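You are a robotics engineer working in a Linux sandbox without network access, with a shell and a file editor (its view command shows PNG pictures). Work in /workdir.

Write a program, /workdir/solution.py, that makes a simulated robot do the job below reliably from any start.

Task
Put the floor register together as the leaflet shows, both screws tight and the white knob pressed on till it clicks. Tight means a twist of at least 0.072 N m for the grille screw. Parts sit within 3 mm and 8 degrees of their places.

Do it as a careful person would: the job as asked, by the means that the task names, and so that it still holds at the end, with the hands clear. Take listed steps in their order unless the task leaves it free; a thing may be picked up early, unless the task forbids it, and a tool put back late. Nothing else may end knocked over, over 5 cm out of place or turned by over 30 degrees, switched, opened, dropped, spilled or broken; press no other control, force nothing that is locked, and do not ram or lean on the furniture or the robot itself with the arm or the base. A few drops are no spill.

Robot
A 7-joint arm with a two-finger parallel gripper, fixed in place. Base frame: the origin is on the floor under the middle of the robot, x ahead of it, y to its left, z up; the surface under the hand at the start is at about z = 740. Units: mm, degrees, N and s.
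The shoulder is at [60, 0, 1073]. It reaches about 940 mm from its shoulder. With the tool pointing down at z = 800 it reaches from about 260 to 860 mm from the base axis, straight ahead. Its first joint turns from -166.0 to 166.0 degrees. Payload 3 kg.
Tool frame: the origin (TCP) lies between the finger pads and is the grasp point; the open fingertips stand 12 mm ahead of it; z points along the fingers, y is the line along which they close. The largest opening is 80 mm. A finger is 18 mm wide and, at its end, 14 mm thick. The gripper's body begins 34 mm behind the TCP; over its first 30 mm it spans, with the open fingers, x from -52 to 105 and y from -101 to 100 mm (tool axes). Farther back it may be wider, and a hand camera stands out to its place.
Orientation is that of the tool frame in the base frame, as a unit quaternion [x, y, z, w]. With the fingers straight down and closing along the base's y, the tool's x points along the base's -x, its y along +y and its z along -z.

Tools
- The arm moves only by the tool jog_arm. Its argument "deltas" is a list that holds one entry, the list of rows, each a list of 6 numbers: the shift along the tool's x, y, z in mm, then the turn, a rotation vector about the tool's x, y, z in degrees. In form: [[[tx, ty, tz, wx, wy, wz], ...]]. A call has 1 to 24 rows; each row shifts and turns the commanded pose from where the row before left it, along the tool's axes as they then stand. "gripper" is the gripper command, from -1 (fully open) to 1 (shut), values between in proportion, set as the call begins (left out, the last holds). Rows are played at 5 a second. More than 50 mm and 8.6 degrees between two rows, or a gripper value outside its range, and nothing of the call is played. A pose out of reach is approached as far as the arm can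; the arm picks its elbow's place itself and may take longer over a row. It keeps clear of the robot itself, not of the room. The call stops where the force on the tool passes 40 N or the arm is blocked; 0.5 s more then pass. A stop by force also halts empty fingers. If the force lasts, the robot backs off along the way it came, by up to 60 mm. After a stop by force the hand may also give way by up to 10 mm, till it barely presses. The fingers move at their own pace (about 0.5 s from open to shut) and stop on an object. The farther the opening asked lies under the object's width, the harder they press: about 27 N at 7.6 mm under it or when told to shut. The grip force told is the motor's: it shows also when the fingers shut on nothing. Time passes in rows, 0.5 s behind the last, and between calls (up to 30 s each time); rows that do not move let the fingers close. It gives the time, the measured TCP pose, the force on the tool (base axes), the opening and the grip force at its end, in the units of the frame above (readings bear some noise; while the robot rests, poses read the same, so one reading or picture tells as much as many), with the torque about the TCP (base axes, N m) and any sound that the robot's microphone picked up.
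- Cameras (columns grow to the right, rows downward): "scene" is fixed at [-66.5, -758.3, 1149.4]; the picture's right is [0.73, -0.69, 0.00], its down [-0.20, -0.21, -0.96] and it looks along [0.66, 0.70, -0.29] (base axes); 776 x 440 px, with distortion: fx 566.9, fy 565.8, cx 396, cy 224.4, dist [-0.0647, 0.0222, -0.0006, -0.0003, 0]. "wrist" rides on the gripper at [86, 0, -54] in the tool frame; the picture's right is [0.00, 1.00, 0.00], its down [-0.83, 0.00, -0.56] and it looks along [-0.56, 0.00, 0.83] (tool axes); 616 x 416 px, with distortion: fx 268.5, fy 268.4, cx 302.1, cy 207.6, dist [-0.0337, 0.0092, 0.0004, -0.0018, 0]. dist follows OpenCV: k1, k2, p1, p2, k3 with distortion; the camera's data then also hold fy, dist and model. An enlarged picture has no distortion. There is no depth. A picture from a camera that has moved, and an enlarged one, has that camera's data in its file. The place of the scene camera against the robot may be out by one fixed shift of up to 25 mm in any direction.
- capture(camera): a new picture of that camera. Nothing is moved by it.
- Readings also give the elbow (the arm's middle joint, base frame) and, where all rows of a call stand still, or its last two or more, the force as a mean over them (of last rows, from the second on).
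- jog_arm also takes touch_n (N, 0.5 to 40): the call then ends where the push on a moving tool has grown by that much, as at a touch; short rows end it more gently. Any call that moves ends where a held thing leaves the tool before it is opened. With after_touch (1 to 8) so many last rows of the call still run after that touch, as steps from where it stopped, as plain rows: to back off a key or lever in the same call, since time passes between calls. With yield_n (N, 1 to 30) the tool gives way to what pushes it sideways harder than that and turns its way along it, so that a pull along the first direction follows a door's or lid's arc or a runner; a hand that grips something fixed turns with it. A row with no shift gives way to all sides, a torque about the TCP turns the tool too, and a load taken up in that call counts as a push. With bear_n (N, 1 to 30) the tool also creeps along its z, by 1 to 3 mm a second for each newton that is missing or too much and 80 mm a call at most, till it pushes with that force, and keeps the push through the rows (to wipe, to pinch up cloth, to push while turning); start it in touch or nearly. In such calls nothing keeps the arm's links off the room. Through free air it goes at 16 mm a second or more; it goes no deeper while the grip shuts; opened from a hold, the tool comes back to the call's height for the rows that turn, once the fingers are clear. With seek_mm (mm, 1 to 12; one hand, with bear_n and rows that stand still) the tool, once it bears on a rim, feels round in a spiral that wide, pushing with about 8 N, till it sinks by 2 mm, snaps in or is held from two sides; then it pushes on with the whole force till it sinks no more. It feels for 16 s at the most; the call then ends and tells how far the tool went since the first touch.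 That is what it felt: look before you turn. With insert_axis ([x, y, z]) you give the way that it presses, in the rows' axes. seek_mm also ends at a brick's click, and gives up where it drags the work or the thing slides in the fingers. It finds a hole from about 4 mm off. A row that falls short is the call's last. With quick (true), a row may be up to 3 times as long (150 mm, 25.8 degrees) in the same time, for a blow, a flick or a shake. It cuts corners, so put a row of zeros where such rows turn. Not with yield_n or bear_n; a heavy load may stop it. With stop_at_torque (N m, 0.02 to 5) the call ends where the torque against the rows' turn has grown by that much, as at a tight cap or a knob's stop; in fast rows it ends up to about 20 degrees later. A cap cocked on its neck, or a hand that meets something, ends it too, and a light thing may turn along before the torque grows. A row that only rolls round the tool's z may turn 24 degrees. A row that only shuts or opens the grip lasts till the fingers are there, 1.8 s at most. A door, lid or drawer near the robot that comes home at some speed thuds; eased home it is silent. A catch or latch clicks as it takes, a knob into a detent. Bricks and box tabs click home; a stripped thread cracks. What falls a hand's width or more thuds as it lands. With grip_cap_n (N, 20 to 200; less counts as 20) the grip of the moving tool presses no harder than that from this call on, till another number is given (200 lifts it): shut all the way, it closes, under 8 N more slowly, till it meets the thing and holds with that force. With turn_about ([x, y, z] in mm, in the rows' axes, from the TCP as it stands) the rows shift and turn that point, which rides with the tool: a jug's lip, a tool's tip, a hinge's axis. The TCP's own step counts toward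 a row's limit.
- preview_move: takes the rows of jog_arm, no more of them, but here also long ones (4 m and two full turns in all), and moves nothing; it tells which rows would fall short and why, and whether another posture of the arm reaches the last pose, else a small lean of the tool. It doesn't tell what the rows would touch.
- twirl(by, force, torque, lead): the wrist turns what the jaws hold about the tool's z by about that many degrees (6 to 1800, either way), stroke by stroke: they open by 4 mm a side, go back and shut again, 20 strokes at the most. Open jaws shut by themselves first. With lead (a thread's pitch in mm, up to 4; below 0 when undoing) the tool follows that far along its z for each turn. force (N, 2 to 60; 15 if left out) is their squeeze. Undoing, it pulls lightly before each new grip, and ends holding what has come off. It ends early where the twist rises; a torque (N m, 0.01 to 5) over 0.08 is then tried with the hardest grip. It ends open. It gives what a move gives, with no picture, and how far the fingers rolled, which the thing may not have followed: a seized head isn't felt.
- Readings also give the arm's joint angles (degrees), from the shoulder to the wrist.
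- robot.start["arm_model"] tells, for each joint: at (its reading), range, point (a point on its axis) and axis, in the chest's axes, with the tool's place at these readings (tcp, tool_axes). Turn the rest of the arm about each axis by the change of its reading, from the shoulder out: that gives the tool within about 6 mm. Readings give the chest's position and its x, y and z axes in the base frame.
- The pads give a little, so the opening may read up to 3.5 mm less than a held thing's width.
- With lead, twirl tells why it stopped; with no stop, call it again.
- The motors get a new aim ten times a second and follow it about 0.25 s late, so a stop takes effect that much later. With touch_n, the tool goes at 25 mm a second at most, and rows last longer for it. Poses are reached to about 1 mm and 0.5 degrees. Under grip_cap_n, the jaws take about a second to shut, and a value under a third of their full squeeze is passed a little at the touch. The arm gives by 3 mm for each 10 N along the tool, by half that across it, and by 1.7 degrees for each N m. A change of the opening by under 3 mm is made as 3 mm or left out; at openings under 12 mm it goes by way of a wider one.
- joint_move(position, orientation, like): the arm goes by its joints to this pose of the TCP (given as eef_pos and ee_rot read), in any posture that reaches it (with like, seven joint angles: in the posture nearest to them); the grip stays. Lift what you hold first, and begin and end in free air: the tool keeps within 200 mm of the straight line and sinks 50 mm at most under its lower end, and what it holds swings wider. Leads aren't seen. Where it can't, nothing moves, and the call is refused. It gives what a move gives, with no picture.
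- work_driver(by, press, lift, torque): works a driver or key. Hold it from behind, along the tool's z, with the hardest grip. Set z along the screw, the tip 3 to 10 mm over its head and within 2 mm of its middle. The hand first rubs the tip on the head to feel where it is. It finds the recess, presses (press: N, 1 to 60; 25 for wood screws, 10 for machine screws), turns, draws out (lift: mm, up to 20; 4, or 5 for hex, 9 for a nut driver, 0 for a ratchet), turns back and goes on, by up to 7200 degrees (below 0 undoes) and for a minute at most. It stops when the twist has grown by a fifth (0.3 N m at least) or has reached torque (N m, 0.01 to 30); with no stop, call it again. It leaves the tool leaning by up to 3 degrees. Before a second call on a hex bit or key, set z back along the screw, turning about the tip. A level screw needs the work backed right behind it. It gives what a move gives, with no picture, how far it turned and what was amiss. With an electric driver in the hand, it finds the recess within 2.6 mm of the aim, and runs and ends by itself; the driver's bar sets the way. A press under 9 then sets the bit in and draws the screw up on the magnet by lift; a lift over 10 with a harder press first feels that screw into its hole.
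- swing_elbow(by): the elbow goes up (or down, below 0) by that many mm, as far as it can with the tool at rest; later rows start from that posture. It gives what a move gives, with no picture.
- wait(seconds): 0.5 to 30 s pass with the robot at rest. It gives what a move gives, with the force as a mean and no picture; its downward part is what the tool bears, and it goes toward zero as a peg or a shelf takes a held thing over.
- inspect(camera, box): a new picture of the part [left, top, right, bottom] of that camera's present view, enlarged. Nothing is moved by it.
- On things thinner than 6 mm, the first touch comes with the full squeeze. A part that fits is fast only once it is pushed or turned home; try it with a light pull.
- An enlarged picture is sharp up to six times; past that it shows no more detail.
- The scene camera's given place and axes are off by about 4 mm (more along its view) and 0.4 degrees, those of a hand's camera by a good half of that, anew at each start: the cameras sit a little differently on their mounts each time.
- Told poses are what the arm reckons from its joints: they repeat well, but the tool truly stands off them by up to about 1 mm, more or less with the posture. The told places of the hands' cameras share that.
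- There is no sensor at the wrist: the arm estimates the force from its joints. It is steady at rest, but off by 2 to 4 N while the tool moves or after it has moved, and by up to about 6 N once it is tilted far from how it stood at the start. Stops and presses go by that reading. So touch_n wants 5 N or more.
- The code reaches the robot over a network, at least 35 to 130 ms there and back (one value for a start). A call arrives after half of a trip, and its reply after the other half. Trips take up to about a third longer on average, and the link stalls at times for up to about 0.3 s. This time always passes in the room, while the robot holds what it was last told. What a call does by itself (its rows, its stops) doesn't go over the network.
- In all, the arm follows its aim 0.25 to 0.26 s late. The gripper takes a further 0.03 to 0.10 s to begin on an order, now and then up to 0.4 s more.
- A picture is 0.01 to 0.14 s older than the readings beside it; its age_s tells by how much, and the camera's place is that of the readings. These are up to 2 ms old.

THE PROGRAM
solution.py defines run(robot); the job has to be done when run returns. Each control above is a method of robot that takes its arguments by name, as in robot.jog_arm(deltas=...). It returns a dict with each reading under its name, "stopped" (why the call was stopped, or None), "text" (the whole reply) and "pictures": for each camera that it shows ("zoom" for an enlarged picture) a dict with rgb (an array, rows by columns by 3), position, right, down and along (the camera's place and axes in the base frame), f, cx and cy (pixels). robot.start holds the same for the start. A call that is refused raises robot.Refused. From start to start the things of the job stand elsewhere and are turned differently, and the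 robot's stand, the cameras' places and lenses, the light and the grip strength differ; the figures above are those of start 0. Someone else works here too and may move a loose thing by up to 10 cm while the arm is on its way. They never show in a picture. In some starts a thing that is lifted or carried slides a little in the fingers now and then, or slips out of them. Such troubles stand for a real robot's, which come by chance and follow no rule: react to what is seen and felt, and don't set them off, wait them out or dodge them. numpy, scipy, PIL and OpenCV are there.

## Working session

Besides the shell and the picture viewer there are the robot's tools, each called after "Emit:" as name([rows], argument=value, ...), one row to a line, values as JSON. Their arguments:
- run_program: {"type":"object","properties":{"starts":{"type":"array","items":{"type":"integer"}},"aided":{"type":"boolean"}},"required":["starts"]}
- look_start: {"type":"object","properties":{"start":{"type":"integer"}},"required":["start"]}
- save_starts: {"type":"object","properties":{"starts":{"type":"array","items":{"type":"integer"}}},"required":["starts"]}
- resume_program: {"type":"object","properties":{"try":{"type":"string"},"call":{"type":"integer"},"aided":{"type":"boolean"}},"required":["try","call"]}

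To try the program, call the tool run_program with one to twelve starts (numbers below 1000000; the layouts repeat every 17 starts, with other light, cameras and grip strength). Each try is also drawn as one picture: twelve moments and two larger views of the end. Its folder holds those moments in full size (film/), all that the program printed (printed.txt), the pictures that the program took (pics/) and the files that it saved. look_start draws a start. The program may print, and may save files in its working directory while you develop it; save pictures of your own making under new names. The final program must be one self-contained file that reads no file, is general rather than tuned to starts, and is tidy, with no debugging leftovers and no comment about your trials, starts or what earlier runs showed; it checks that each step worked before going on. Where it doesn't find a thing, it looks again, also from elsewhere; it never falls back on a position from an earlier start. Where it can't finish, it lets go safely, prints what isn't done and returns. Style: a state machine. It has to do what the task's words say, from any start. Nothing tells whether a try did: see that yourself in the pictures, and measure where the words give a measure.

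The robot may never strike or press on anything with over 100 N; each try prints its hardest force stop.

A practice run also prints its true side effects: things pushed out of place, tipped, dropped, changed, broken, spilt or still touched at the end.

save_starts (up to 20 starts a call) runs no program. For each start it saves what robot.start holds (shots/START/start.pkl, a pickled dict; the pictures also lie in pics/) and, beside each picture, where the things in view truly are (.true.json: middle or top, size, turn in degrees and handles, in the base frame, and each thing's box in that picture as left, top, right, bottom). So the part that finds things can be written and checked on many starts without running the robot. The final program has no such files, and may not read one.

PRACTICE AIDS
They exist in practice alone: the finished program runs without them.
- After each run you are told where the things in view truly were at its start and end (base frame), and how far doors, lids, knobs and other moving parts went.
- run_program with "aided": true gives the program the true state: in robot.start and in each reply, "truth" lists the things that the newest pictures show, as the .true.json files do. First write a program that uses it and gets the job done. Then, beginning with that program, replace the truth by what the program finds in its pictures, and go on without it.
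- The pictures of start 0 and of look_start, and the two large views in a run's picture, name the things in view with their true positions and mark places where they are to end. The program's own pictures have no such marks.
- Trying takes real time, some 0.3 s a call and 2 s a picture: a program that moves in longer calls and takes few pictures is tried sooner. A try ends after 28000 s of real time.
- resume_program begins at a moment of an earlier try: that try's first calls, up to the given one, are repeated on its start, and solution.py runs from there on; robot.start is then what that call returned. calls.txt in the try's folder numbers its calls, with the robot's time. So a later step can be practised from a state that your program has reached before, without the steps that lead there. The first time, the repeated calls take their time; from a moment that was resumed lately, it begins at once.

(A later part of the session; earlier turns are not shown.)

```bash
        return self.cheapest(offers, [bar])

    def take_bar(self):
        bar = self.need("tie bar")[0]
        facing = heading(bar.place)
        side = facing + wrap(yaw_of(bar.pose) + 90 - facing, 180)
        pictures = [self.view(apply(bar.pose, BAR.middle), 250, side, 55, span=160)]
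        self.refit(bar, BAR, pictures, (8, 8, 0, 0, 0, 8))
        plan = self.plan_bar(bar)
        if plan is None:
            raise self.lose(bar, "the tie bar does not stand handy")
        _, grasp, width, hold = plan
        self.travel(raised(grasp, 60), width)
        pictures.append(self.camera.take(apply(bar.pose, box(100, 25, (0, 54)))))
        self.refit(bar, BAR, pictures, (3, 3, 1.5, 3, 0.5, 2), 4)
        self.note_stand(bar)
        self.take_hold(bar, bar.pose @ hold, (1.5, 6))
        self.centre_hold((0, 0, 37))
        self.arm.rise(25, step=4)
        return self.seat_bar

    def bar_seat(self, way, frame=None):
        return nudged(self.frame if frame is None else frame, [0, 0, BAR_LEVEL, 0, 0, way])

    def seat_bar(self):
        arm = self.arm
        way = min((0, 180), key=lambda way: arm.strain(self.hand_for(self.bar_seat(way))))
        self.travel(self.hand_for(raised(self.bar_seat(way), 60)))
        for along in (0, 1.5, -1.5, 3, -3):
            arm.go(self.hand_for(raised(self.bar_seat(way), 22)), step=8)
            picture = self.camera.take()
            self.check_hold(BAR, picture, (0, 0.5, 0, 0.3, 0, 1))
            frame = self.refit_frame(picture, [])
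            seat = nudged(self.bar_seat(way, frame), [along, 0, 0, 0, 0, 0])
            arm.settle(self.hand_for(raised(seat, 17)), (0.6, 0.5, 1.5))
            arm.feel(-20 * UP, 10)
            if (arm.pose @ self.held.pose)[2, 3] < seat[2, 3] + 1.8:
                break
        else:
            raise Trouble("the tie bar does not go down onto the pins")
        self.let_go(24, 60)
        self.note_fitted("tie bar", self.bar_seat(0))

    def check_bar(self):
        seat = self.bar_seat(0)
        for aside, elevation in ((90, 50), (110, 60)):
            picture = self.view(apply(seat, BAR.middle), 230, yaw_of(self.bench.pose) + aside, elevation, 160)
            fit = fit_shape(BAR_BACK, [picture], seat, (4, 0.8, 4, 0, 2, 0.5), 5)
            miss = offset(seat, fit.pose)
            if fit.score > 0.4 and abs(miss[0]) < 3 and abs(miss[2]) < 3.5 and abs(miss[4]) < 1.6:
                return self.clear_screws
        self.done.remove("tie bar")
        raise self.lose(self.bench.all("tie bar")[0], "the tie bar does not sit on the pins")

''')
# ---- screws, grille
between('    def locate_screw(self, place):\n        """Looks at a brass speck from two sides; gives its pose if it is a screw."""\n        pictures, rays = [], []\n        for side, elevation in ((-35, 82), (45, 55)):\n            try:\n                picture = self.view(place, 165, heading(place) + side, elevation, span=34, width=40)\n            except OutOfReach:\n                return None\n            pixel = picture.speck("brass", place, 25, (40, 260))\n            if pixel is None:\n                return None\n            pictures.append(picture)\n            rays.append((picture.eye, picture.ray(pixel)))\n            place = picture.on_level(pixel, place[2])\n        middle = meeting(rays,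 place)\n        for picture, (eye, ray) in zip(pictures, rays):\n            picture.pose = shifted(picture.pose, middle - eye - ((middle - eye) @ ray) * ray)\n        guesses = [nudged(make_pose(middle, turn_z(yaw) @ turn([0, pitch, 0])), [-6.5, 0, 0, 0, 0, 0])\n                   for pitch in range(-81, 90, 18) for yaw in range(0, 360, 15)]\n        guesses.sort(key=lambda pose: -sum(\n            sample(p.tone("brass"), p.project(apply(pose, SCREW.corners * 0.9))).mean() for p in pictures))\n        best = best_fit(fit_shape(SCREW, pictures, guess, (3, 3, 3, 0, 25, 25), 3, slack=0.5)\n                        for guess in guesses[:4])\n        return best.pose if best.score > 0.5 else None\n\n    def find_screws','    def find_screws','')
E
python3 tmp/e2.py && cat > dev/p6_screws.py <<'E'
    # -- loose screws

    def find_screws(self, count):
        bench, sought = self.bench, SOUGHT["screw"]
        for again in (False, True):
            for x, y in self.lookouts(again) if len(bench.all("screw")) < count else ():
                tiles = [self.snap(bench.at(x, y + along), 230) for along in (-140, 70)]
                hiders = [solid for thing in bench.things for solid in thing.solids(3)[:2]
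                          if thing.kind in ("frame", "leaflet", "driver", "louver", "screw", "head")]
                plan = Plan(tiles, nudged(bench.pose, [np.clip(x, -340, 330), -15, sought.level, 0, 0, 0]),
                            (220, 250), 1, hiders)
                for pose, _ in plan.search(sought.mark, sought.yaws, 5, sought.apart, 3, sought.least):
                    screw = self.locate_screw(apply(pose, [6.5, 0, sought.level]))
                    if screw is not None and all(
                            thing.distance(screw[None, :3, 3]) > 2 for thing in bench.all("screw")):
                        bench.add("screw", screw)
                    if len(bench.all("screw")) >= count:
                        return

    def screw_grip(self, point, yaw, tilt, aside):
        """The hand with its fingertips down on the surface under the point, beside it."""
        rot = hand_down(yaw, tilt)
        hand = make_pose(point - rot @ [aside, 0, 8.5], rot)
        return raised(hand, self.bench.level_under(point) - apply(hand, fingertips(0)[0])[:, 2].min())

    def plan_shift(self, screw):
        """(cost, grip, opening, aside): any grip on a screw, best across its head."""
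        axis, offers = screw.pose[:3, 0], []
        for yaw in np.r_[heading(axis) + np.arange(0, 360, 15), yaw_of(self.frame) + np.arange(0, 360, 90)]:
            along = abs(hand_down(yaw)[:, 1] @ axis)
            point = screw.place + 8 * min(1, 1.5 * along) * axis
            awkward = 8 * along if along < 0.3 else 3 if along > 0.97 else 6
            for tilt, aside in itertools.product((0, 12, -12, 24, -24), (0, 5, -5, 9, -9)):
                cost = (awkward + abs(tilt) / (2 if tilt * aside < 0 else 8) + abs(aside) / 3
                        + 8 * (hand_down(yaw, tilt)[:, 2] @ axis) ** 8 + self.chance.uniform(0, 1.5))
                offers.append((cost, self.screw_grip(point, yaw, tilt, aside), 18 + 12 * along, aside))
        return self.cheapest(offers, [screw], 1.5, spare=6)

    def shift_screw(self, screw, plan):
        """Lays a screw where it can be taken for its hole."""
        _, grip, width, aside = plan
        self.travel(raised(grip, 45), width)
        self.pinch(screw, grip, (2, 22), aside)
        if self.arm.width < 12:
            self.centre_hold()
        self.arm.rise(20, step=5)
        self.put_down(self.screw_bed())

    def screw_bed(self):
        """A pose for the held screw, lying free on the table with room for the leaning hand."""
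        hold, offers = self.held.pose, []
        tilt = min((0, -20, 15, -40), key=lambda t: abs((hand_down(0, t) @ hold[:3, 0])[2] + 0.15) + abs(t) / 150)
        points = np.r_[apply(hold, SCREW.corners), fingertips(0)[0]]
        for spot in self.free_spots():
            for yaw in heading(spot) + np.arange(-90, 181, 45):
                rot = hand_down(yaw, tilt)
                hand = make_pose(spot - rot @ hold[:3, 3], rot)
                hand = raised(hand, TABLE - apply(hand, points)[:, 2].min())
                cost = np.linalg.norm(spot - self.arm.pose[:3, 3]) / 60 + 6 * self.arm.strain(hand)
                offers.append((cost, self.leaning_grip(hand @ hold, -30), 18, hand @ hold))
        plan = self.cheapest(offers, least_room=10, spare=12)
        if plan is None:
            raise Trouble("no free place for the screw")
        return plan[3]

    def leaning_grip(self, screw_pose, tilt):
        """A grip on a lying screw's head that lets its shank stand out beyond the fingertips."""
        return self.screw_grip(screw_pose[:3, 3], yaw_of(screw_pose) + 180, tilt, tilt / 12)

    def clear_screws(self):
        """Moves aside any screw that would ride on the grille or be roofed over by it."""
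        self.find_screws(len(self.empty_holes))
        grille, frame = self.need("grille")[0], self.bench.all("frame")[0]
        for screw in self.bench.all("screw"):
            riding = grille.distance(screw.place[None]) < 12 and screw.place[2] > TABLE + 9
            plan = (riding or frame.distance(screw.place[None]) < 45) and self.plan_shift(screw)
            if plan:
                return self.shift_screw(screw, plan)
        return self.take_grille

    # -- grille

    def plan_grille(self, grille):
        offers = []
        for end, roll in itertools.product((0, 180), (0, 3, -3, 6, -6, 9, -9, 13, -13)):
            hold = make_pose([0, 0, 16], hand_down(end, 0, roll))
            strain = min(self.arm.strain(self.grille_seat(way) @ hold) for way in (0, 180))
            offers.append((abs(roll) / 2 + 6 * strain ** 2, grille.pose @ hold, 34, hold))
        return self.cheapest(offers, [grille])

    def take_grille(self):
        grille = self.need("grille")[0]
        side = heading(grille.place) + wrap(yaw_of(grille.pose) + 90 - heading(grille.place), 180)
        picture = self.view(apply(grille.pose, GRILLE.middle), 260, side, 85, span=195, width=60)
        self.refit(grille, GRILLE_RIM, [picture], (8, 8, 1.5, 0, 0, 8))
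        plan = self.plan_grille(grille)
        if plan is None:
            raise self.lose(grille, "the grille does not lie handy")
        _, grasp, width, hold = plan
        self.travel(raised(grasp, 60), width)
        self.refit(grille, GRILLE, [self.camera.take()], (2, 2, 1, 0, 0, 0.5), 4, 0.4)
        self.take_hold(grille, grille.pose @ hold, (18, 25))
        self.centre_hold((0, 0, 9))
        self.arm.rise(30, step=3)
        return self.seat_grille

    def grille_seat(self, way):
        return nudged(self.frame, [0, 0, GRILLE_LEVEL, 0, 0, way])

    def seat_grille(self):
        arm = self.arm
        seat = min(map(self.grille_seat, (0, 180)), key=lambda seat: arm.strain(self.hand_for(seat)))
        self.travel(self.hand_for(raised(seat, 45)))
        for x, y in ((0, 0), (0, 1), (0, -1), (1.5, 0), (-1.5, 0)):
            arm.go(self.hand_for(raised(seat, 28)), step=8)
            self.check_hold(GRILLE, self.camera.take(), (3, 0.7, 3, 4, 4, 1), 8, 0.28)
            arm.settle(self.hand_for(nudged(seat, [x, y, 10, 0, 0, 0])), (0.6, 0.5, 1.5))
            arm.feel(-14 * UP, 10)
            if (arm.pose @ self.held.pose)[2, 3] < seat[2, 3] + 1.8:
                break
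        else:
            raise Trouble("the grille does not go down into the frame")
        self.let_go(34, 60)
        self.note_fitted("grille", self.grille_seat(0))

    def check_grille(self):
        seat, grille = self.grille_seat(0), self.bench.all("grille")[0]
        for elevation in (88, 70):
            picture = self.view(apply(seat, GRILLE.middle), 300, yaw_of(self.bench.pose) + 90, elevation, 195, 60)
            fit = fit_shape(GRILLE_RIM, [picture], seat, (3, 3, 1, 0, 0, 2), 5, slack=0.8)
            miss = offset(seat, fit.pose)
            if fit.score > 0.5 and np.abs(miss).max() < 3:
                self.grille = grille.pose = nudged(seat, miss * [1, 1, 0, 0, 0, 1])
                return self.take_screw
        self.done.remove("grille")
        raise self.lose(grille, "the grille does not sit on the frame")

    # -- screws into their holes

    def hole(self, x, height=0.0):
        return apply(self.grille, [x, 0, PLATE - GRILLE_LEVEL + height])

    def take_screw(self):
        arm, bench = self.arm, self.bench
        self.find_screws(1)
        if not bench.all("screw"):
            self.stray = Thing("screw", bench.pose)
            raise Trouble("no screw in sight")
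        screw = bench.all("screw")[-1]
        pose = self.locate_screw(apply(screw.pose, [6.5, 0, 0]))
        if pose is None:
            raise self.lose(screw, "the screw is not where it was")
        screw.pose, plan = pose, None
        if pose[2, 3] < TABLE + 8 and abs(pose[2, 0] + 0.15) < 0.25:
            screw.pose = nudged(flat_pose(*pose[:2, 3], yaw_of(pose)), SCREW_LIE)
            plan = self.cheapest([(0.1 * (35 + tilt), self.leaning_grip(screw.pose, tilt), 18, tilt)
                                  for tilt in (-35, -28, -20)], [screw], 3, spare=6)
        if plan is None or arm.strain(plan[1]) > 0.85:
            plan = self.plan_shift(screw)
            if plan is None:
                bench.forget(screw)
                raise Trouble("a screw lies where the fingers cannot reach it")
            return self.shift_screw(screw, plan)
        _, grip, width, tilt = plan
        self.travel(raised(grip, 35), width=26)
        self.refit(screw, SCREW, [self.snap(screw.place, 26)], (4, 4, 0, 0, 0, 10), 4, 0.45)
        screw.pose = nudged(flat_pose(*screw.place[:2], yaw_of(screw.pose)), SCREW_LIE)
        arm.grip(width)
        self.pinch(screw, self.leaning_grip(screw.pose, tilt), (6, 10))
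        self.centre_hold()
        arm.rise(20, step=5)
        return self.insert_screw

    def nearest(self, holes):
        return min(holes, key=lambda x: np.linalg.norm(self.hole(x) - self.arm.pose[:3, 3]))

    def find_hole(self, x, picture):
        fit = best_fit(fit_shape(HOLE, [picture], make_pose(self.hole(x + along)), (3, 3, 0, 0, 0, 0), 3)
                       for along in (0, 2.5, -2.5))
        if fit.score < 0.6:
            raise Trouble("the screw's hole is not in sight")
        return fit.pose[:3, 3]

    def swing_screw(self, x, outward):
        """Brushes the shank against the grille's end until the screw hangs plumb."""
        arm, yaw = self.arm, heading(outward)
        rot = hand_down(yaw)
        start, low, end = (make_pose(self.hole(x, height) + away * outward - rot @ self.held.place, rot)
                           for away, height in ((36, 4.6), (20, 4.6), (HOLE_TO_END - 1.3, 14)))
        self.travel(shifted(start, 10 * outward + 22 * UP))
        arm.settle(start, (1, 1, 0.6), touch_n=12)
        arm.go(low, end, step=2, touch_n=18)
        self.swivelled(0)
        self.tip_is_at(self.find_hole(x, self.snap(self.hole(x), 18)) + HOLE_TO_END * outward, outward)
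        arm.go(shifted(arm.aim, 2 * outward), shifted(arm.aim, 2 * outward + 14 * UP), step=4)

    def insert_screw(self):
        arm, x = self.arm, self.nearest(self.empty_holes)
        outward = np.sign(x) * self.grille[:3, 0]
        self.swing_screw(x, outward)
        yaw, mouth, spread = heading(outward), self.hole(x), (2.5, 0.7, 0.3, 0, 8, 2)
        for miss in (0, 0, 1, -1, 2, -2):
            arm.go(self.upright(mouth + 9 * UP, yaw), step=5)
            picture = self.snap(mouth + 8 * UP, 26)
            self.check_hold(SCREW, picture, spread, 4, 0.72, TIPS["screw"])
            mouth = self.find_hole(x, picture)
            arm.settle(self.upright(mouth + 2.5 * UP + miss * outward, yaw), (0.4, 0.4, 1))
            touched = arm.feel(-17 * UP, 5, step=1)
            depth = mouth[2] - self.tip()[2]
            log("depth", depth, self.tip() - mouth)
            if not touched:
                raise Trouble("the screw does not reach its thread")
            if depth > 9:
                break
            if depth < 2.5:
                self.tip_is_at(mouth, UP)
                spread = (0.3, 0.7, 2.5, 0, 8, 2)
        else:
            raise Trouble("the screw does not go into its hole")
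        self.let_go(18, 30)
        self.note_screw(x, mouth + (HEAD_HEIGHT + THREAD_LENGTH) * UP)
        return self.run_in_screw

    def note_screw(self, x, top):
        """A screw stands in this hole, with the top of its head there."""
        self.stray = None
        self.empty_holes.remove(x)
        self.loose_heads[x] = top
        self.bench.add("head", make_pose(self.hole(x)))

    def miss_screw(self, x):
        self.empty_holes.append(x)
        self.bench.forget(*[head for head in self.bench.all("head") if head.distance(self.hole(x)[None]) < 9])
        self.stray = Thing("screw", make_pose(self.loose_heads.pop(x)))
        return Trouble("the screw's head is not in sight")

    def measure_head(self, place):
        """The top of the head of the screw that stands in a hole there, or None."""
        mouth = np.r_[place[:2], TABLE + PLATE]
        for aside in (0, 60):
            picture = self.view(mouth + 6 * UP, 130, heading(mouth) + aside, 45, span=26, width=30)
            fit = best_fit(fit_shape(CROWN, [picture], make_pose(mouth + height * UP, turn([0, 90, 0])),
                                     (3, 0.5, 0.5, 0, 0, 0), 3) for height in (2, 4.5, 7))
            if fit.score > 0.78:
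                return fit.pose[:3, 3] + 2 * UP
        return None

    def twirl_screw(self, top, turns):
        """Twirls the head whose top is there, with the fingertips clear of the grille."""
        arm = self.arm
        hand = make_pose([*top[:2], TABLE + PLATE + TIP_REACH], hand_down(heading(top) + 45))
        self.travel(raised(hand, 30), width=24)
        arm.settle(raised(hand, 14), (0.5, 0.5, 1))
        arm.feel(-17 * UP, 6)
        if arm.pose[2, 3] < hand[2, 3] + 2.5:
            arm.rise(2.5)
            left = 360 * turns
            while left > 150:
                before = arm.reply["time_s"]
                arm.do("twirl", by=min(left, 1800), force=15)
                left -= arm.reply.get("fingers rolled", left)
                if arm.reply["time_s"] < before + 50 or arm.reply["stopped"]:
                    break
            arm.grip(24)
        arm.rise(30)
        arm.unwind()

    def proud(self, x):
        """How far the screw in this hole has yet to go down."""
        return self.loose_heads[x][2] - self.hole(x, HEAD_HEIGHT)[2]

    def run_in_screw(self):
        """Turns the screw in with the fingers until its head is nearly down."""
        x = max(self.loose_heads, key=self.proud)
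        for _ in range(3):
            if self.proud(x) > 2.4:
                self.twirl_screw(self.loose_heads[x], (self.proud(x) - 1.2) / THREAD_PITCH)
                top = self.measure_head(self.loose_heads[x])
                if top is None:
                    raise self.miss_screw(x)
                self.loose_heads[x] = top

E
cat > dev/p7_driver.py <<'E'
    # -- tightening

    def plan_driver(self, driver):
        """(cost, grasp, opening): a grip on the handle with the hand leaning toward the tip."""
        grasps = [(tilt, make_pose(apply(driver.pose, [4, 0, 0]), hand_down(yaw_of(driver.pose) + 180, tilt)))
                  for tilt in (-40, -32, -24, -12)]
        return self.cheapest([(0.3 * (40 + tilt) + (50 - width) / 6, grasp, width) for tilt, grasp in grasps
                              for width in (50, 42) if self.arm.strain(grasp) < 0.9], [driver])

    def take_driver(self):
        driver = self.need("driver")[0]
        picture = self.view(apply(driver.pose, DRIVER.middle), 230, span=125, width=50)
        self.refit(driver, DRIVER_CAPS, [picture])
        if self.driver_home is None:
            self.driver_home = driver.pose
        plan = self.plan_driver(driver)
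        if plan is None:
            raise self.lose(driver, "the driver does not lie handy")
        _, grasp, width = plan
        self.travel(raised(grasp, 60), width)
        self.take_hold(driver, grasp, (28, 36))
        self.centre_hold()
        self.arm.rise(30, step=5)
        return self.align_driver

    def driver_tip(self):
        return apply(self.held.pose, [TIPS["driver"], 0, 0])

    def over(self, point, yaw):
        """The upright hand with the driver's tip at the point."""
        return make_pose(point - hand_down(yaw) @ self.driver_tip(), hand_down(yaw))

    def touch_table(self, hand):
        self.travel(raised(hand, 25))
        if not self.arm.feel(-40 * UP, 5):
            raise Trouble("the driver does not meet the table")

    def align_driver(self):
        """Props the tip on the table and turns the hand until the driver lines up with it."""
        arm = self.arm
        offers = []
        for spot in self.free_spots():
            edge = max(0, box_gaps(TABLE_TOP, apply(inverse(self.bench.pose), spot)) + 240)
            for aside in (45, 60, 90, 120, -60, -90):
                yaw = heading(spot) + aside
                cost = (np.linalg.norm(spot - arm.pose[:3, 3]) / 150 + abs(aside - 70) / 90 + edge / 40
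                        + 6 * arm.strain(self.over(spot, yaw)) + self.chance.uniform(0, 0.5))
                offers.append((cost, self.propped(spot, yaw, 20, 20 + self.slant()), 34, spot, yaw))
        plan = self.cheapest(offers, least_room=20)
        if plan is None:
            raise Trouble("no free place to prop the driver")
        spot, yaw = plan[3:]
        for _ in range(4):
            slant = self.slant()
            if abs(slant) > MOST_SLANT:
                lean = math.copysign(20, slant)
                self.touch_table(self.propped(spot, yaw, lean, lean + slant))
                arm.go(make_pose(arm.aim[:3, 3], hand_down(yaw, lean * 0.93)), turn_step=3)
                self.swivelled(0)
                arm.rise(25, step=5)
            self.touch_table(self.over(spot, yaw))
            self.tip_is_at(spot, UP)
            arm.rise(45)
            self.measure_bit()
            if abs(self.slant()) <= MOST_SLANT:
                return self.tighten_screw
        raise Trouble("the driver does not line up with the fingers")

    def measure_bit(self):
        """Finds the driver's tip against the table; the handle stays between the pads."""
        hand, length = self.arm.pose, self.driver_tip()[2]
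        picture = self.snap(apply(hand, [0, 0, length]), 52)
        fit = best_fit(fit_shape(BIT, [picture], hand @ make_pose([x, 0, length], turn([0, -90, 0])),
                                 (0, 1.5, 1, 0, 0, 0), 1.5, slack=0.3) for x in np.arange(-27, 28, 1.5))
        if fit.score < 0.5:
            raise Trouble("the driver's tip is not in sight")
        tip = apply(inverse(hand), fit.pose[:3, 3])
        self.held.pose = make_pose(tip - TIPS["driver"] * unit(tip), turn([0, -90, 0]) @ turn_onto(
            [1, 0, 0], turn([0, 90, 0]) @ tip))
        log("bit", tip, self.driver_tip(), self.slant())

    def tighten_screw(self):
        arm, x = self.arm, self.nearest(self.loose_heads)
        top = self.loose_heads[x]
        plan = self.cheapest([(abs(aside - 70) / 30, self.over(top, heading(top) + aside), 34,
                               heading(top) + aside) for aside in range(-30, 151, 20)], least_room=10)
        if plan is None:
            raise Trouble("no room for the driver at the screw")
        yaw = plan[3]
        self.travel(self.over(top + 28 * UP, yaw))
        fit = fit_shape(HEAD, [self.snap(top, 22)], make_pose(top - 2 * UP, turn([0, 90, 0])),
                        (0, 3, 3, 0, 0, 0), 4, DRIVER.placed(arm.pose @ self.held.pose))
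        if fit.score < 0.6:
            print(f"tighten_screw: {self.miss_screw(x)}")
        elif self.drive(x, fit.pose[:3, 3] + 2 * UP, yaw):
            del self.loose_heads[x]
        return self.align_driver if self.loose_heads else self.return_driver

    def drive(self, x, top, yaw):
        """Works the driver on the head whose top is there; tells whether the screw is tight."""
        arm = self.arm
        arm.settle(self.over(top + 11 * UP, yaw), (0.6, 0.5, 1.5), touch_n=10)
        arm.feel(-16 * UP, 5)
        log("touch over top", self.tip() - top)
        tight = False
        if abs(self.tip()[2] - top[2] + 1.5) < 3.5:
            arm.settle(self.over(top + 6 * UP, yaw), (0.6, 0.5, 1.5))
            arm.do("work_driver", by=1800, press=10, lift=4, torque=TIGHT)
            log("tip height", self.tip() - self.hole(x))
            seated = self.hole(x, HEAD_HEIGHT)[2]
            tight = "twist" in str(arm.reply["stopped"]) and self.tip()[2] < seated + 1
            sunk = arm.reply.get("turned", 0) / 360 * THREAD_PITCH
            self.loose_heads[x][2] = max(top[2] - sunk, seated)
        arm.rise(25, step=5)
        arm.unwind()
        return tight

    def lay_driver(self):
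        """Props the tip where it lay, and swings the handle down onto the table."""
        arm = self.arm
        tip, yaw = apply(self.home, [TIPS["driver"], 0, 0]), yaw_of(self.home) + 180
        tip[2] = TABLE
        slant = self.slant()
        self.touch_table(self.propped(tip, yaw, -40 - slant, -40))
        arm.go(*[self.propped(tip, yaw, lean, -40)
                 for lean in np.linspace(-40 - slant, -80, 12)], touch_n=25)
        self.swivelled(40)
        arm.feel(-20 * UP, 12)
        self.let_go(44, 60)

    def return_driver(self):
        self.lay_driver()
        picture = self.view(apply(self.home, DRIVER.middle), 230, span=125, width=50)
        fit = fit_shape(DRIVER_CAPS, [picture], self.home, FLAT, 10)
        if fit.score > 0.55 and self.at_home(fit.pose):
            self.bench.add("driver", fit.pose)
            self.stray = None

    def at_home(self, driver_pose):
        home = driver_pose if self.driver_home is None else self.driver_home
        return (np.linalg.norm(apply(driver_pose, DRIVER.middle) - apply(home, DRIVER.middle)) < 25
                and angle_between(driver_pose[:3, 0], home[:3, 0]) < 15)

    # -- knob

    def plan_knob(self, knob):
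        return self.cheapest([(abs(aside - 20) / 60, make_pose(knob.place + 16 * UP, hand_down(
            heading(knob.place) + aside)), 36) for aside in range(-90, 181, 15)], [knob])

    def take_knob(self):
        knob = self.need("knob")[0]
        plan = self.plan_knob(knob)
        if plan is None:
            raise self.lose(knob, "the knob does not stand handy")
        self.travel(raised(plan[1], 65), width=36)
        self.refit(knob, KNOB, [self.close_up(KNOB, knob.pose, 14)], (8, 8, 0, 0, 0, 0), least=0.45)
        self.take_hold(knob, make_pose(knob.place + 16 * UP, plan[1][:3, :3]), (16, 22))
        self.held.pose = make_pose(self.held.pose[:3, 3] * [1, 0, 1], np.diag([-1.0, 1.0, -1.0]))
        self.arm.rise(25)
        return self.set_knob_on

    def set_knob_on(self):
        arm, stem, spread = self.arm, self.bar_seat(0), (0.7, 0.5, 2.5, 0, 1, 0)
        yaw = min((yaw_of(stem) + aside for aside in (0, 180)),
                  key=lambda yaw: arm.strain(make_pose(stem[:3, 3], hand_down(yaw))))
        self.travel(self.hand_for(flat_pose(*stem[:2, 3], yaw, TABLE + 100)))
        for miss in (0, 0, 1.5, -1.5, 3, -3):
            arm.go(self.hand_for(flat_pose(*stem[:2, 3], yaw, TABLE + 92)), step=6)
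            picture = self.snap(apply(stem, [0, 0, 68]), 36)
            self.check_hold(KNOB_FOOT, picture, spread, 4, 0.55)
            fit = fit_shape(STEM, [picture], self.bar_seat(0), (1.5, 1, 0, 0, 0, 0), 4)
            if fit.score > 0.4:
                stem = fit.pose
            place = apply(stem, [miss, 0, STEM_TOP - BAR_LEVEL])
            arm.settle(self.hand_for(flat_pose(*place[:2], yaw, place[2] + 5)), (0.5, 0.5, 1))
            arm.feel(-15 * UP, 8, step=1)
            log("knob", self.tip() - place)
            if self.tip()[2] < place[2] - 4:
                break
            self.tip_is_at(place, UP)
            spread = (2.5, 0.5, 0.3, 0, 1, 0)
        else:
            raise Trouble("the knob does not go onto the stem")
        self.let_go(36, 30)
        return self.press_knob

    def press_knob(self):
        """Presses the knob home with the shut fingertips, harder each time, until it clicks."""
        arm, place = self.arm, self.stray.place
        home = make_pose([*place[:2], TABLE + KNOB_LEVEL + KNOB_HEIGHT + TIP_REACH],
                         hand_down(heading(place) + wrap(yaw_of(self.frame) - heading(place) - 45, 180) + 45))
        self.travel(raised(home, 30), width=0)
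        for force, step in ((28, 1.2), (38, 1.2), (40, 3)):
            arm.settle(raised(home, 11), (0.7, 0.7, 1.5), touch_n=12)
            arm.feel(-28 * UP, force, step)
            arm.go(raised(home, 14), step=5)
            if any("snap" in sound for sound in arm.sounds):
                self.note_fitted("knob", flat_pose(*place[:2], 0, TABLE + KNOB_LEVEL))
                return
        raise Trouble("the knob does not click")

    def finish(self):
        """Takes the hand well clear of the register."""
        self.face(self.in_frame(0, PLATE)[:3, 3], 300, yaw_of(self.bench.pose) + 90, 60, 60)
        self.done.add("job")

E
cat > dev/p9_run.py <<'E'
    # -- things that fell, were moved or lie awkwardly

    def note_fitted(self, kind, seat):
        self.stray = None
        if kind == "louver":
            self.fitted[round(offset(self.frame, seat)[0])] = self.bench.add("fitted louver", seat)
        else:
            self.bench.add(kind, seat)
            self.done.add(kind)

    def seat_of(self, thing):
        """The seat that a louver, the tie bar or the grille lies in, or None."""
        seats = {"louver": [self.in_frame(x, LEDGE) for x in self.empty_slots()],
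                 "tie bar": [self.bar_seat(0), self.bar_seat(180)],
                 "grille": [self.grille_seat(0), self.grille_seat(180)]}.get(thing.kind, [])
        limits = {"louver": (3.5, 3.5, 4, 4, 14, 3), "tie bar": (2.8, 3, 2.8, 12, 1.2, 1.2),
                  "grille": (2.8, 2.8, 2.5, 1.5, 0.8, 1)}
        return next((seat for seat in seats
                     if np.all(np.abs(offset(seat, thing.pose)) < limits[thing.kind])), None)

    def lies_handy(self, thing):
        """Whether the thing's own step can take it as it lies; if so its pose is made level."""
        kind, pose = thing.kind, thing.pose
        level = pose[2, 3] if kind == "tie bar" and pose[2, 3] < TABLE + 8 else TABLE
        usual = nudged(flat_pose(*pose[:2, 3], yaw_of(pose), level),
                       DRIVER_LIE if kind == "driver" else np.zeros(6))
        miss = np.abs(offset(usual, pose)[2:5])
        if np.any(miss > (3.5, 2.5, 1.2) if kind == "grille" else miss > (3.5, 8, 5)):
            return False
        thing.pose = usual
        if kind == "driver" and not self.loose_heads:
            return self.at_home(usual)
        plan = {"louver": self.plan_louver, "tie bar": self.plan_bar, "grille": self.plan_grille,
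                "driver": self.plan_driver, "knob": self.plan_knob}[kind]
        return self.bench.all("frame")[0].distance(thing.place[None]) > 0 and plan(thing) is not None

    def find_stray(self):
        thing, kind = self.stray, self.stray.kind
        if kind == "screw" and self.grille is not None:
            for x in self.empty_holes:
                if np.linalg.norm((self.hole(x) - thing.place)[:2]) < 12:
                    top = self.measure_head(self.hole(x))
                    if top is not None:
                        return self.note_screw(x, top)
        pose = self.search(kind, thing.place)
        if pose is None:
            self.stray = None
            raise Trouble(f"the {kind} is nowhere in sight")
        thing.pose = pose
        if self.seat_of(thing) is not None:
            return self.note_fitted(kind, self.seat_of(thing))
        if kind == "knob" and np.linalg.norm(offset(self.in_frame(0, KNOB_LEVEL + 3), pose)[:3] / [3.5, 3.5, 5]) < 1:
            return self.press_knob
        if kind != "screw" and not self.lies_handy(thing):
            return self.take_stray
        self.bench.add(kind, thing.pose)
        self.stray = None
        return None

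    def take_stray(self):
        thing = self.stray
        plan = self.plan_rescue(thing)
        if plan is None:
            raise Trouble(f"the {thing.kind} lies where the fingers cannot reach it")
        _, hand, opening, thing.pose, grip = plan
        self.bench.things.append(thing)
        try:
            self.travel(raised(hand, 50), opening)
        finally:
            self.bench.forget(thing)
        grounded = apply(hand, np.concatenate(fingertips(opening)))[:, 2].min() < TABLE + 1
        self.pinch(thing, hand, (max(grip.width - 4.5, 0.4), grip.width + 3.5), sink=2.5 * grounded)
        self.centre_hold(grip.point, grip.across)
        self.arm.rise(25, step=4)
        return self.lay_stray

    def lay_stray(self):
        wishes, holds = [], [make_pose([0, 0, 18], hand_down(side)) for side in (0, 180)]
        if self.held.kind == "driver":
            holds = [make_pose([4, 0, 16], hand_down(180, -40))]
            wishes = [] if self.at_home(self.home) else [self.driver_home]
        self.put_down(self.plan_bed(wishes, holds))

    # -- the state machine

    def next_task(self):
        """The step with which the empty hand goes on; None when nothing is left."""
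        if self.bench is None:
            return self.find_frame
        for due, step in (
                (not self.bench.all("leaflet"), self.look_round),
                (self.stray, self.find_stray),
                (self.empty_slots(), self.take_louver),
                ("tie bar" not in self.done, self.check_louvers),
                ("grille" not in self.done, self.check_bar),
                (len(self.empty_holes) == len(HOLES), self.check_grille),
                (any(self.proud(x) > 3.6 for x in self.loose_heads), self.run_in_screw),
                (self.empty_holes, self.take_screw),
                (self.loose_heads, self.take_driver),
                ("knob" not in self.done, self.take_knob),
                ("job" not in self.done, self.finish)):
            if due:
                return step
        return None

    def progress(self):
        return (len(self.fitted), len(self.done), len(self.empty_holes), len(self.loose_heads),
                self.stray.kind if self.stray else None)

    def undone(self):
        left = [f"{len(self.empty_slots())} louvers"] * bool(self.empty_slots())
        left += [f"the {kind}" for kind in ("tie bar", "grille", "knob") if kind not in self.done]
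        left += [f"{len(self.empty_holes)} screws to put in"] * bool(self.empty_holes)
        left += [f"{len(self.loose_heads)} screws to tighten"] * bool(self.loose_heads)
        return left + ([f"the {self.stray.kind} to find or put in its place"] if self.stray else [])

    def put_back(self):
        if self.held.kind == "driver" and abs(self.slant()) < 60:
            self.lay_driver()
        elif self.held.kind == "screw":
            self.put_down(self.screw_bed())
        else:
            self.put_down(self.home)

    def recover(self, put_back):
        """Frees the hand after a setback, and notes whether it still holds its thing."""
        arm = self.arm
        for _ in range(3):
            try:
                arm.rest()
                arm.aim = arm.pose
                if self.held and not self.widths[0] < arm.width < self.widths[1]:
                    self.held, self.stray = None, Thing(self.held.kind, arm.pose @ self.held.pose)
                if not self.held and arm.width > 2 and arm.reply["finger_force"] > 5:
                    arm.grip(arm.width + 12)
                if arm.height < 250:
                    arm.rise(25 if self.held else 50, step=6)
                if self.held and put_back:
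                    self.put_back()
                return
            except (Trouble, self.robot.Refused) as trouble:
                print(f"recover: {trouble}")

    def work(self, step):
        """Runs the steps. After trouble a step with a thing in hand is tried once more."""
        visits = collections.Counter()
        while step:
            stage, carrying = (step.__name__, self.progress()), bool(self.held)
            visits[stage] += 1
            if visits[stage] > MOST_VISITS:
                self.recover(put_back=True)
                return
            try:
                step = step() or self.next_task()
            except (Trouble, self.robot.Refused) as trouble:
                print(f"{step.__name__}: {trouble}")
                self.recover(put_back=not carrying or visits[stage] % 2 == 0)
                if not self.held:
                    step = self.next_task()
                elif not carrying:
                    step = self.lay_stray


def run(robot):
    job = Job(robot)
    job.work(job.find_frame)
    if job.undone():
        print("Not done:", ", ".join(job.undone()))
E
python3 - <<'E'
import sys; sys.path.insert(0,'/workdir/dev')
from ed import *
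rep('''box_gaps(box((-575, 555), (-272, 395), 999), apply''','''box_gaps(TABLE_TOP, apply''')
rep('''HOLLOWS = {''','''TABLE_TOP = box((-575, 555), (-272, 395), 999)
HOLLOWS = {''')
s=open('/workdir/dev/build.py').read()
import re
s=re.sub(r'STEP_NAMES=".*?"','STEP_NAMES="find_frame look_round take_louver seat_louver check_louvers take_bar seat_bar check_bar clear_screws take_grille seat_grille check_grille take_screw insert_screw run_in_screw take_driver align_driver tighten_screw return_driver take_knob set_knob_on press_knob finish find_stray take_stray lay_stray"',s)
open('/workdir/dev/build.py','w').write(s)
E
sed -n 1,30p dev/p5_steps.py; grep -n "locate_screw" dev/p*.py
```

```text
# ---------------------------------------------------------------- the job

SLOTS = [-126.0 + 42 * k for k in range(7)]
HOLES = [-163.0, 163.0]
LEDGE, BAR_LEVEL, GRILLE_LEVEL, PLATE, KNOB_LEVEL, STEM_TOP = 12.0, 19.0, 50.0, 61.0, 63.0, 72.0
HEAD_HEIGHT, KNOB_HEIGHT = 4.0, 18.0
HOLE_TO_END = 14.4
THREAD_PITCH, THREAD_LENGTH = 0.8, 5.0
TIGHT = 0.15
MOST_SLANT = 4.0
MOST_VISITS = 7


class Job(Hands):
    """A state machine: each step does one thing, checks it and names the next step."""

    def __init__(self, robot):
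        super().__init__(robot)
        self.frame = None
        self.empty_slots = list(SLOTS)
        self.empty_holes = list(HOLES)
        self.loose_heads = {}
        self.grille = None
        self.slot = None
        self.driver_home = None
        self.done = set()
        self.chance = np.random.default_rng(0)

dev/p4_job.py:299:                pose = self.locate_screw(place) if kind == "screw" else self.locate_knob(place - 7.5 * UP)
dev/p4_job.py:304:    def locate_screw(self, place):
dev/p6_screws.py:4:    def locate_screw(self, place):
dev/p6_screws.py:39:                    screw = self.locate_screw(apply(pose, [6.5, 0, 6]))
dev/p6_screws.py:195:        pose = self.locate_screw(apply(screw.pose, [6.5, 0, 0]))Traceback (most recent call last):
  File "/workdir/tmp/e2.py", line 86, in <module>
    rep('''arm.feel(-16.5 * UP, 6)''','''arm.feel(-(14 + sink) * UP, 6)''')
    ~~~^^^^^^^^^^^^^^^^^^^^^^^^^^^^^^^^^^^^^^^^^^^^^^^^^^^^^^^^^^^^^^^^^^^^
  File "/workdir/dev/ed.py", line 4, in rep
    assert len(hits)==1,(len(hits),old[:80])
           ^^^^^^^^^^^^
AssertionError: (2, 'arm.feel(-16.5 * UP, 6)')
```

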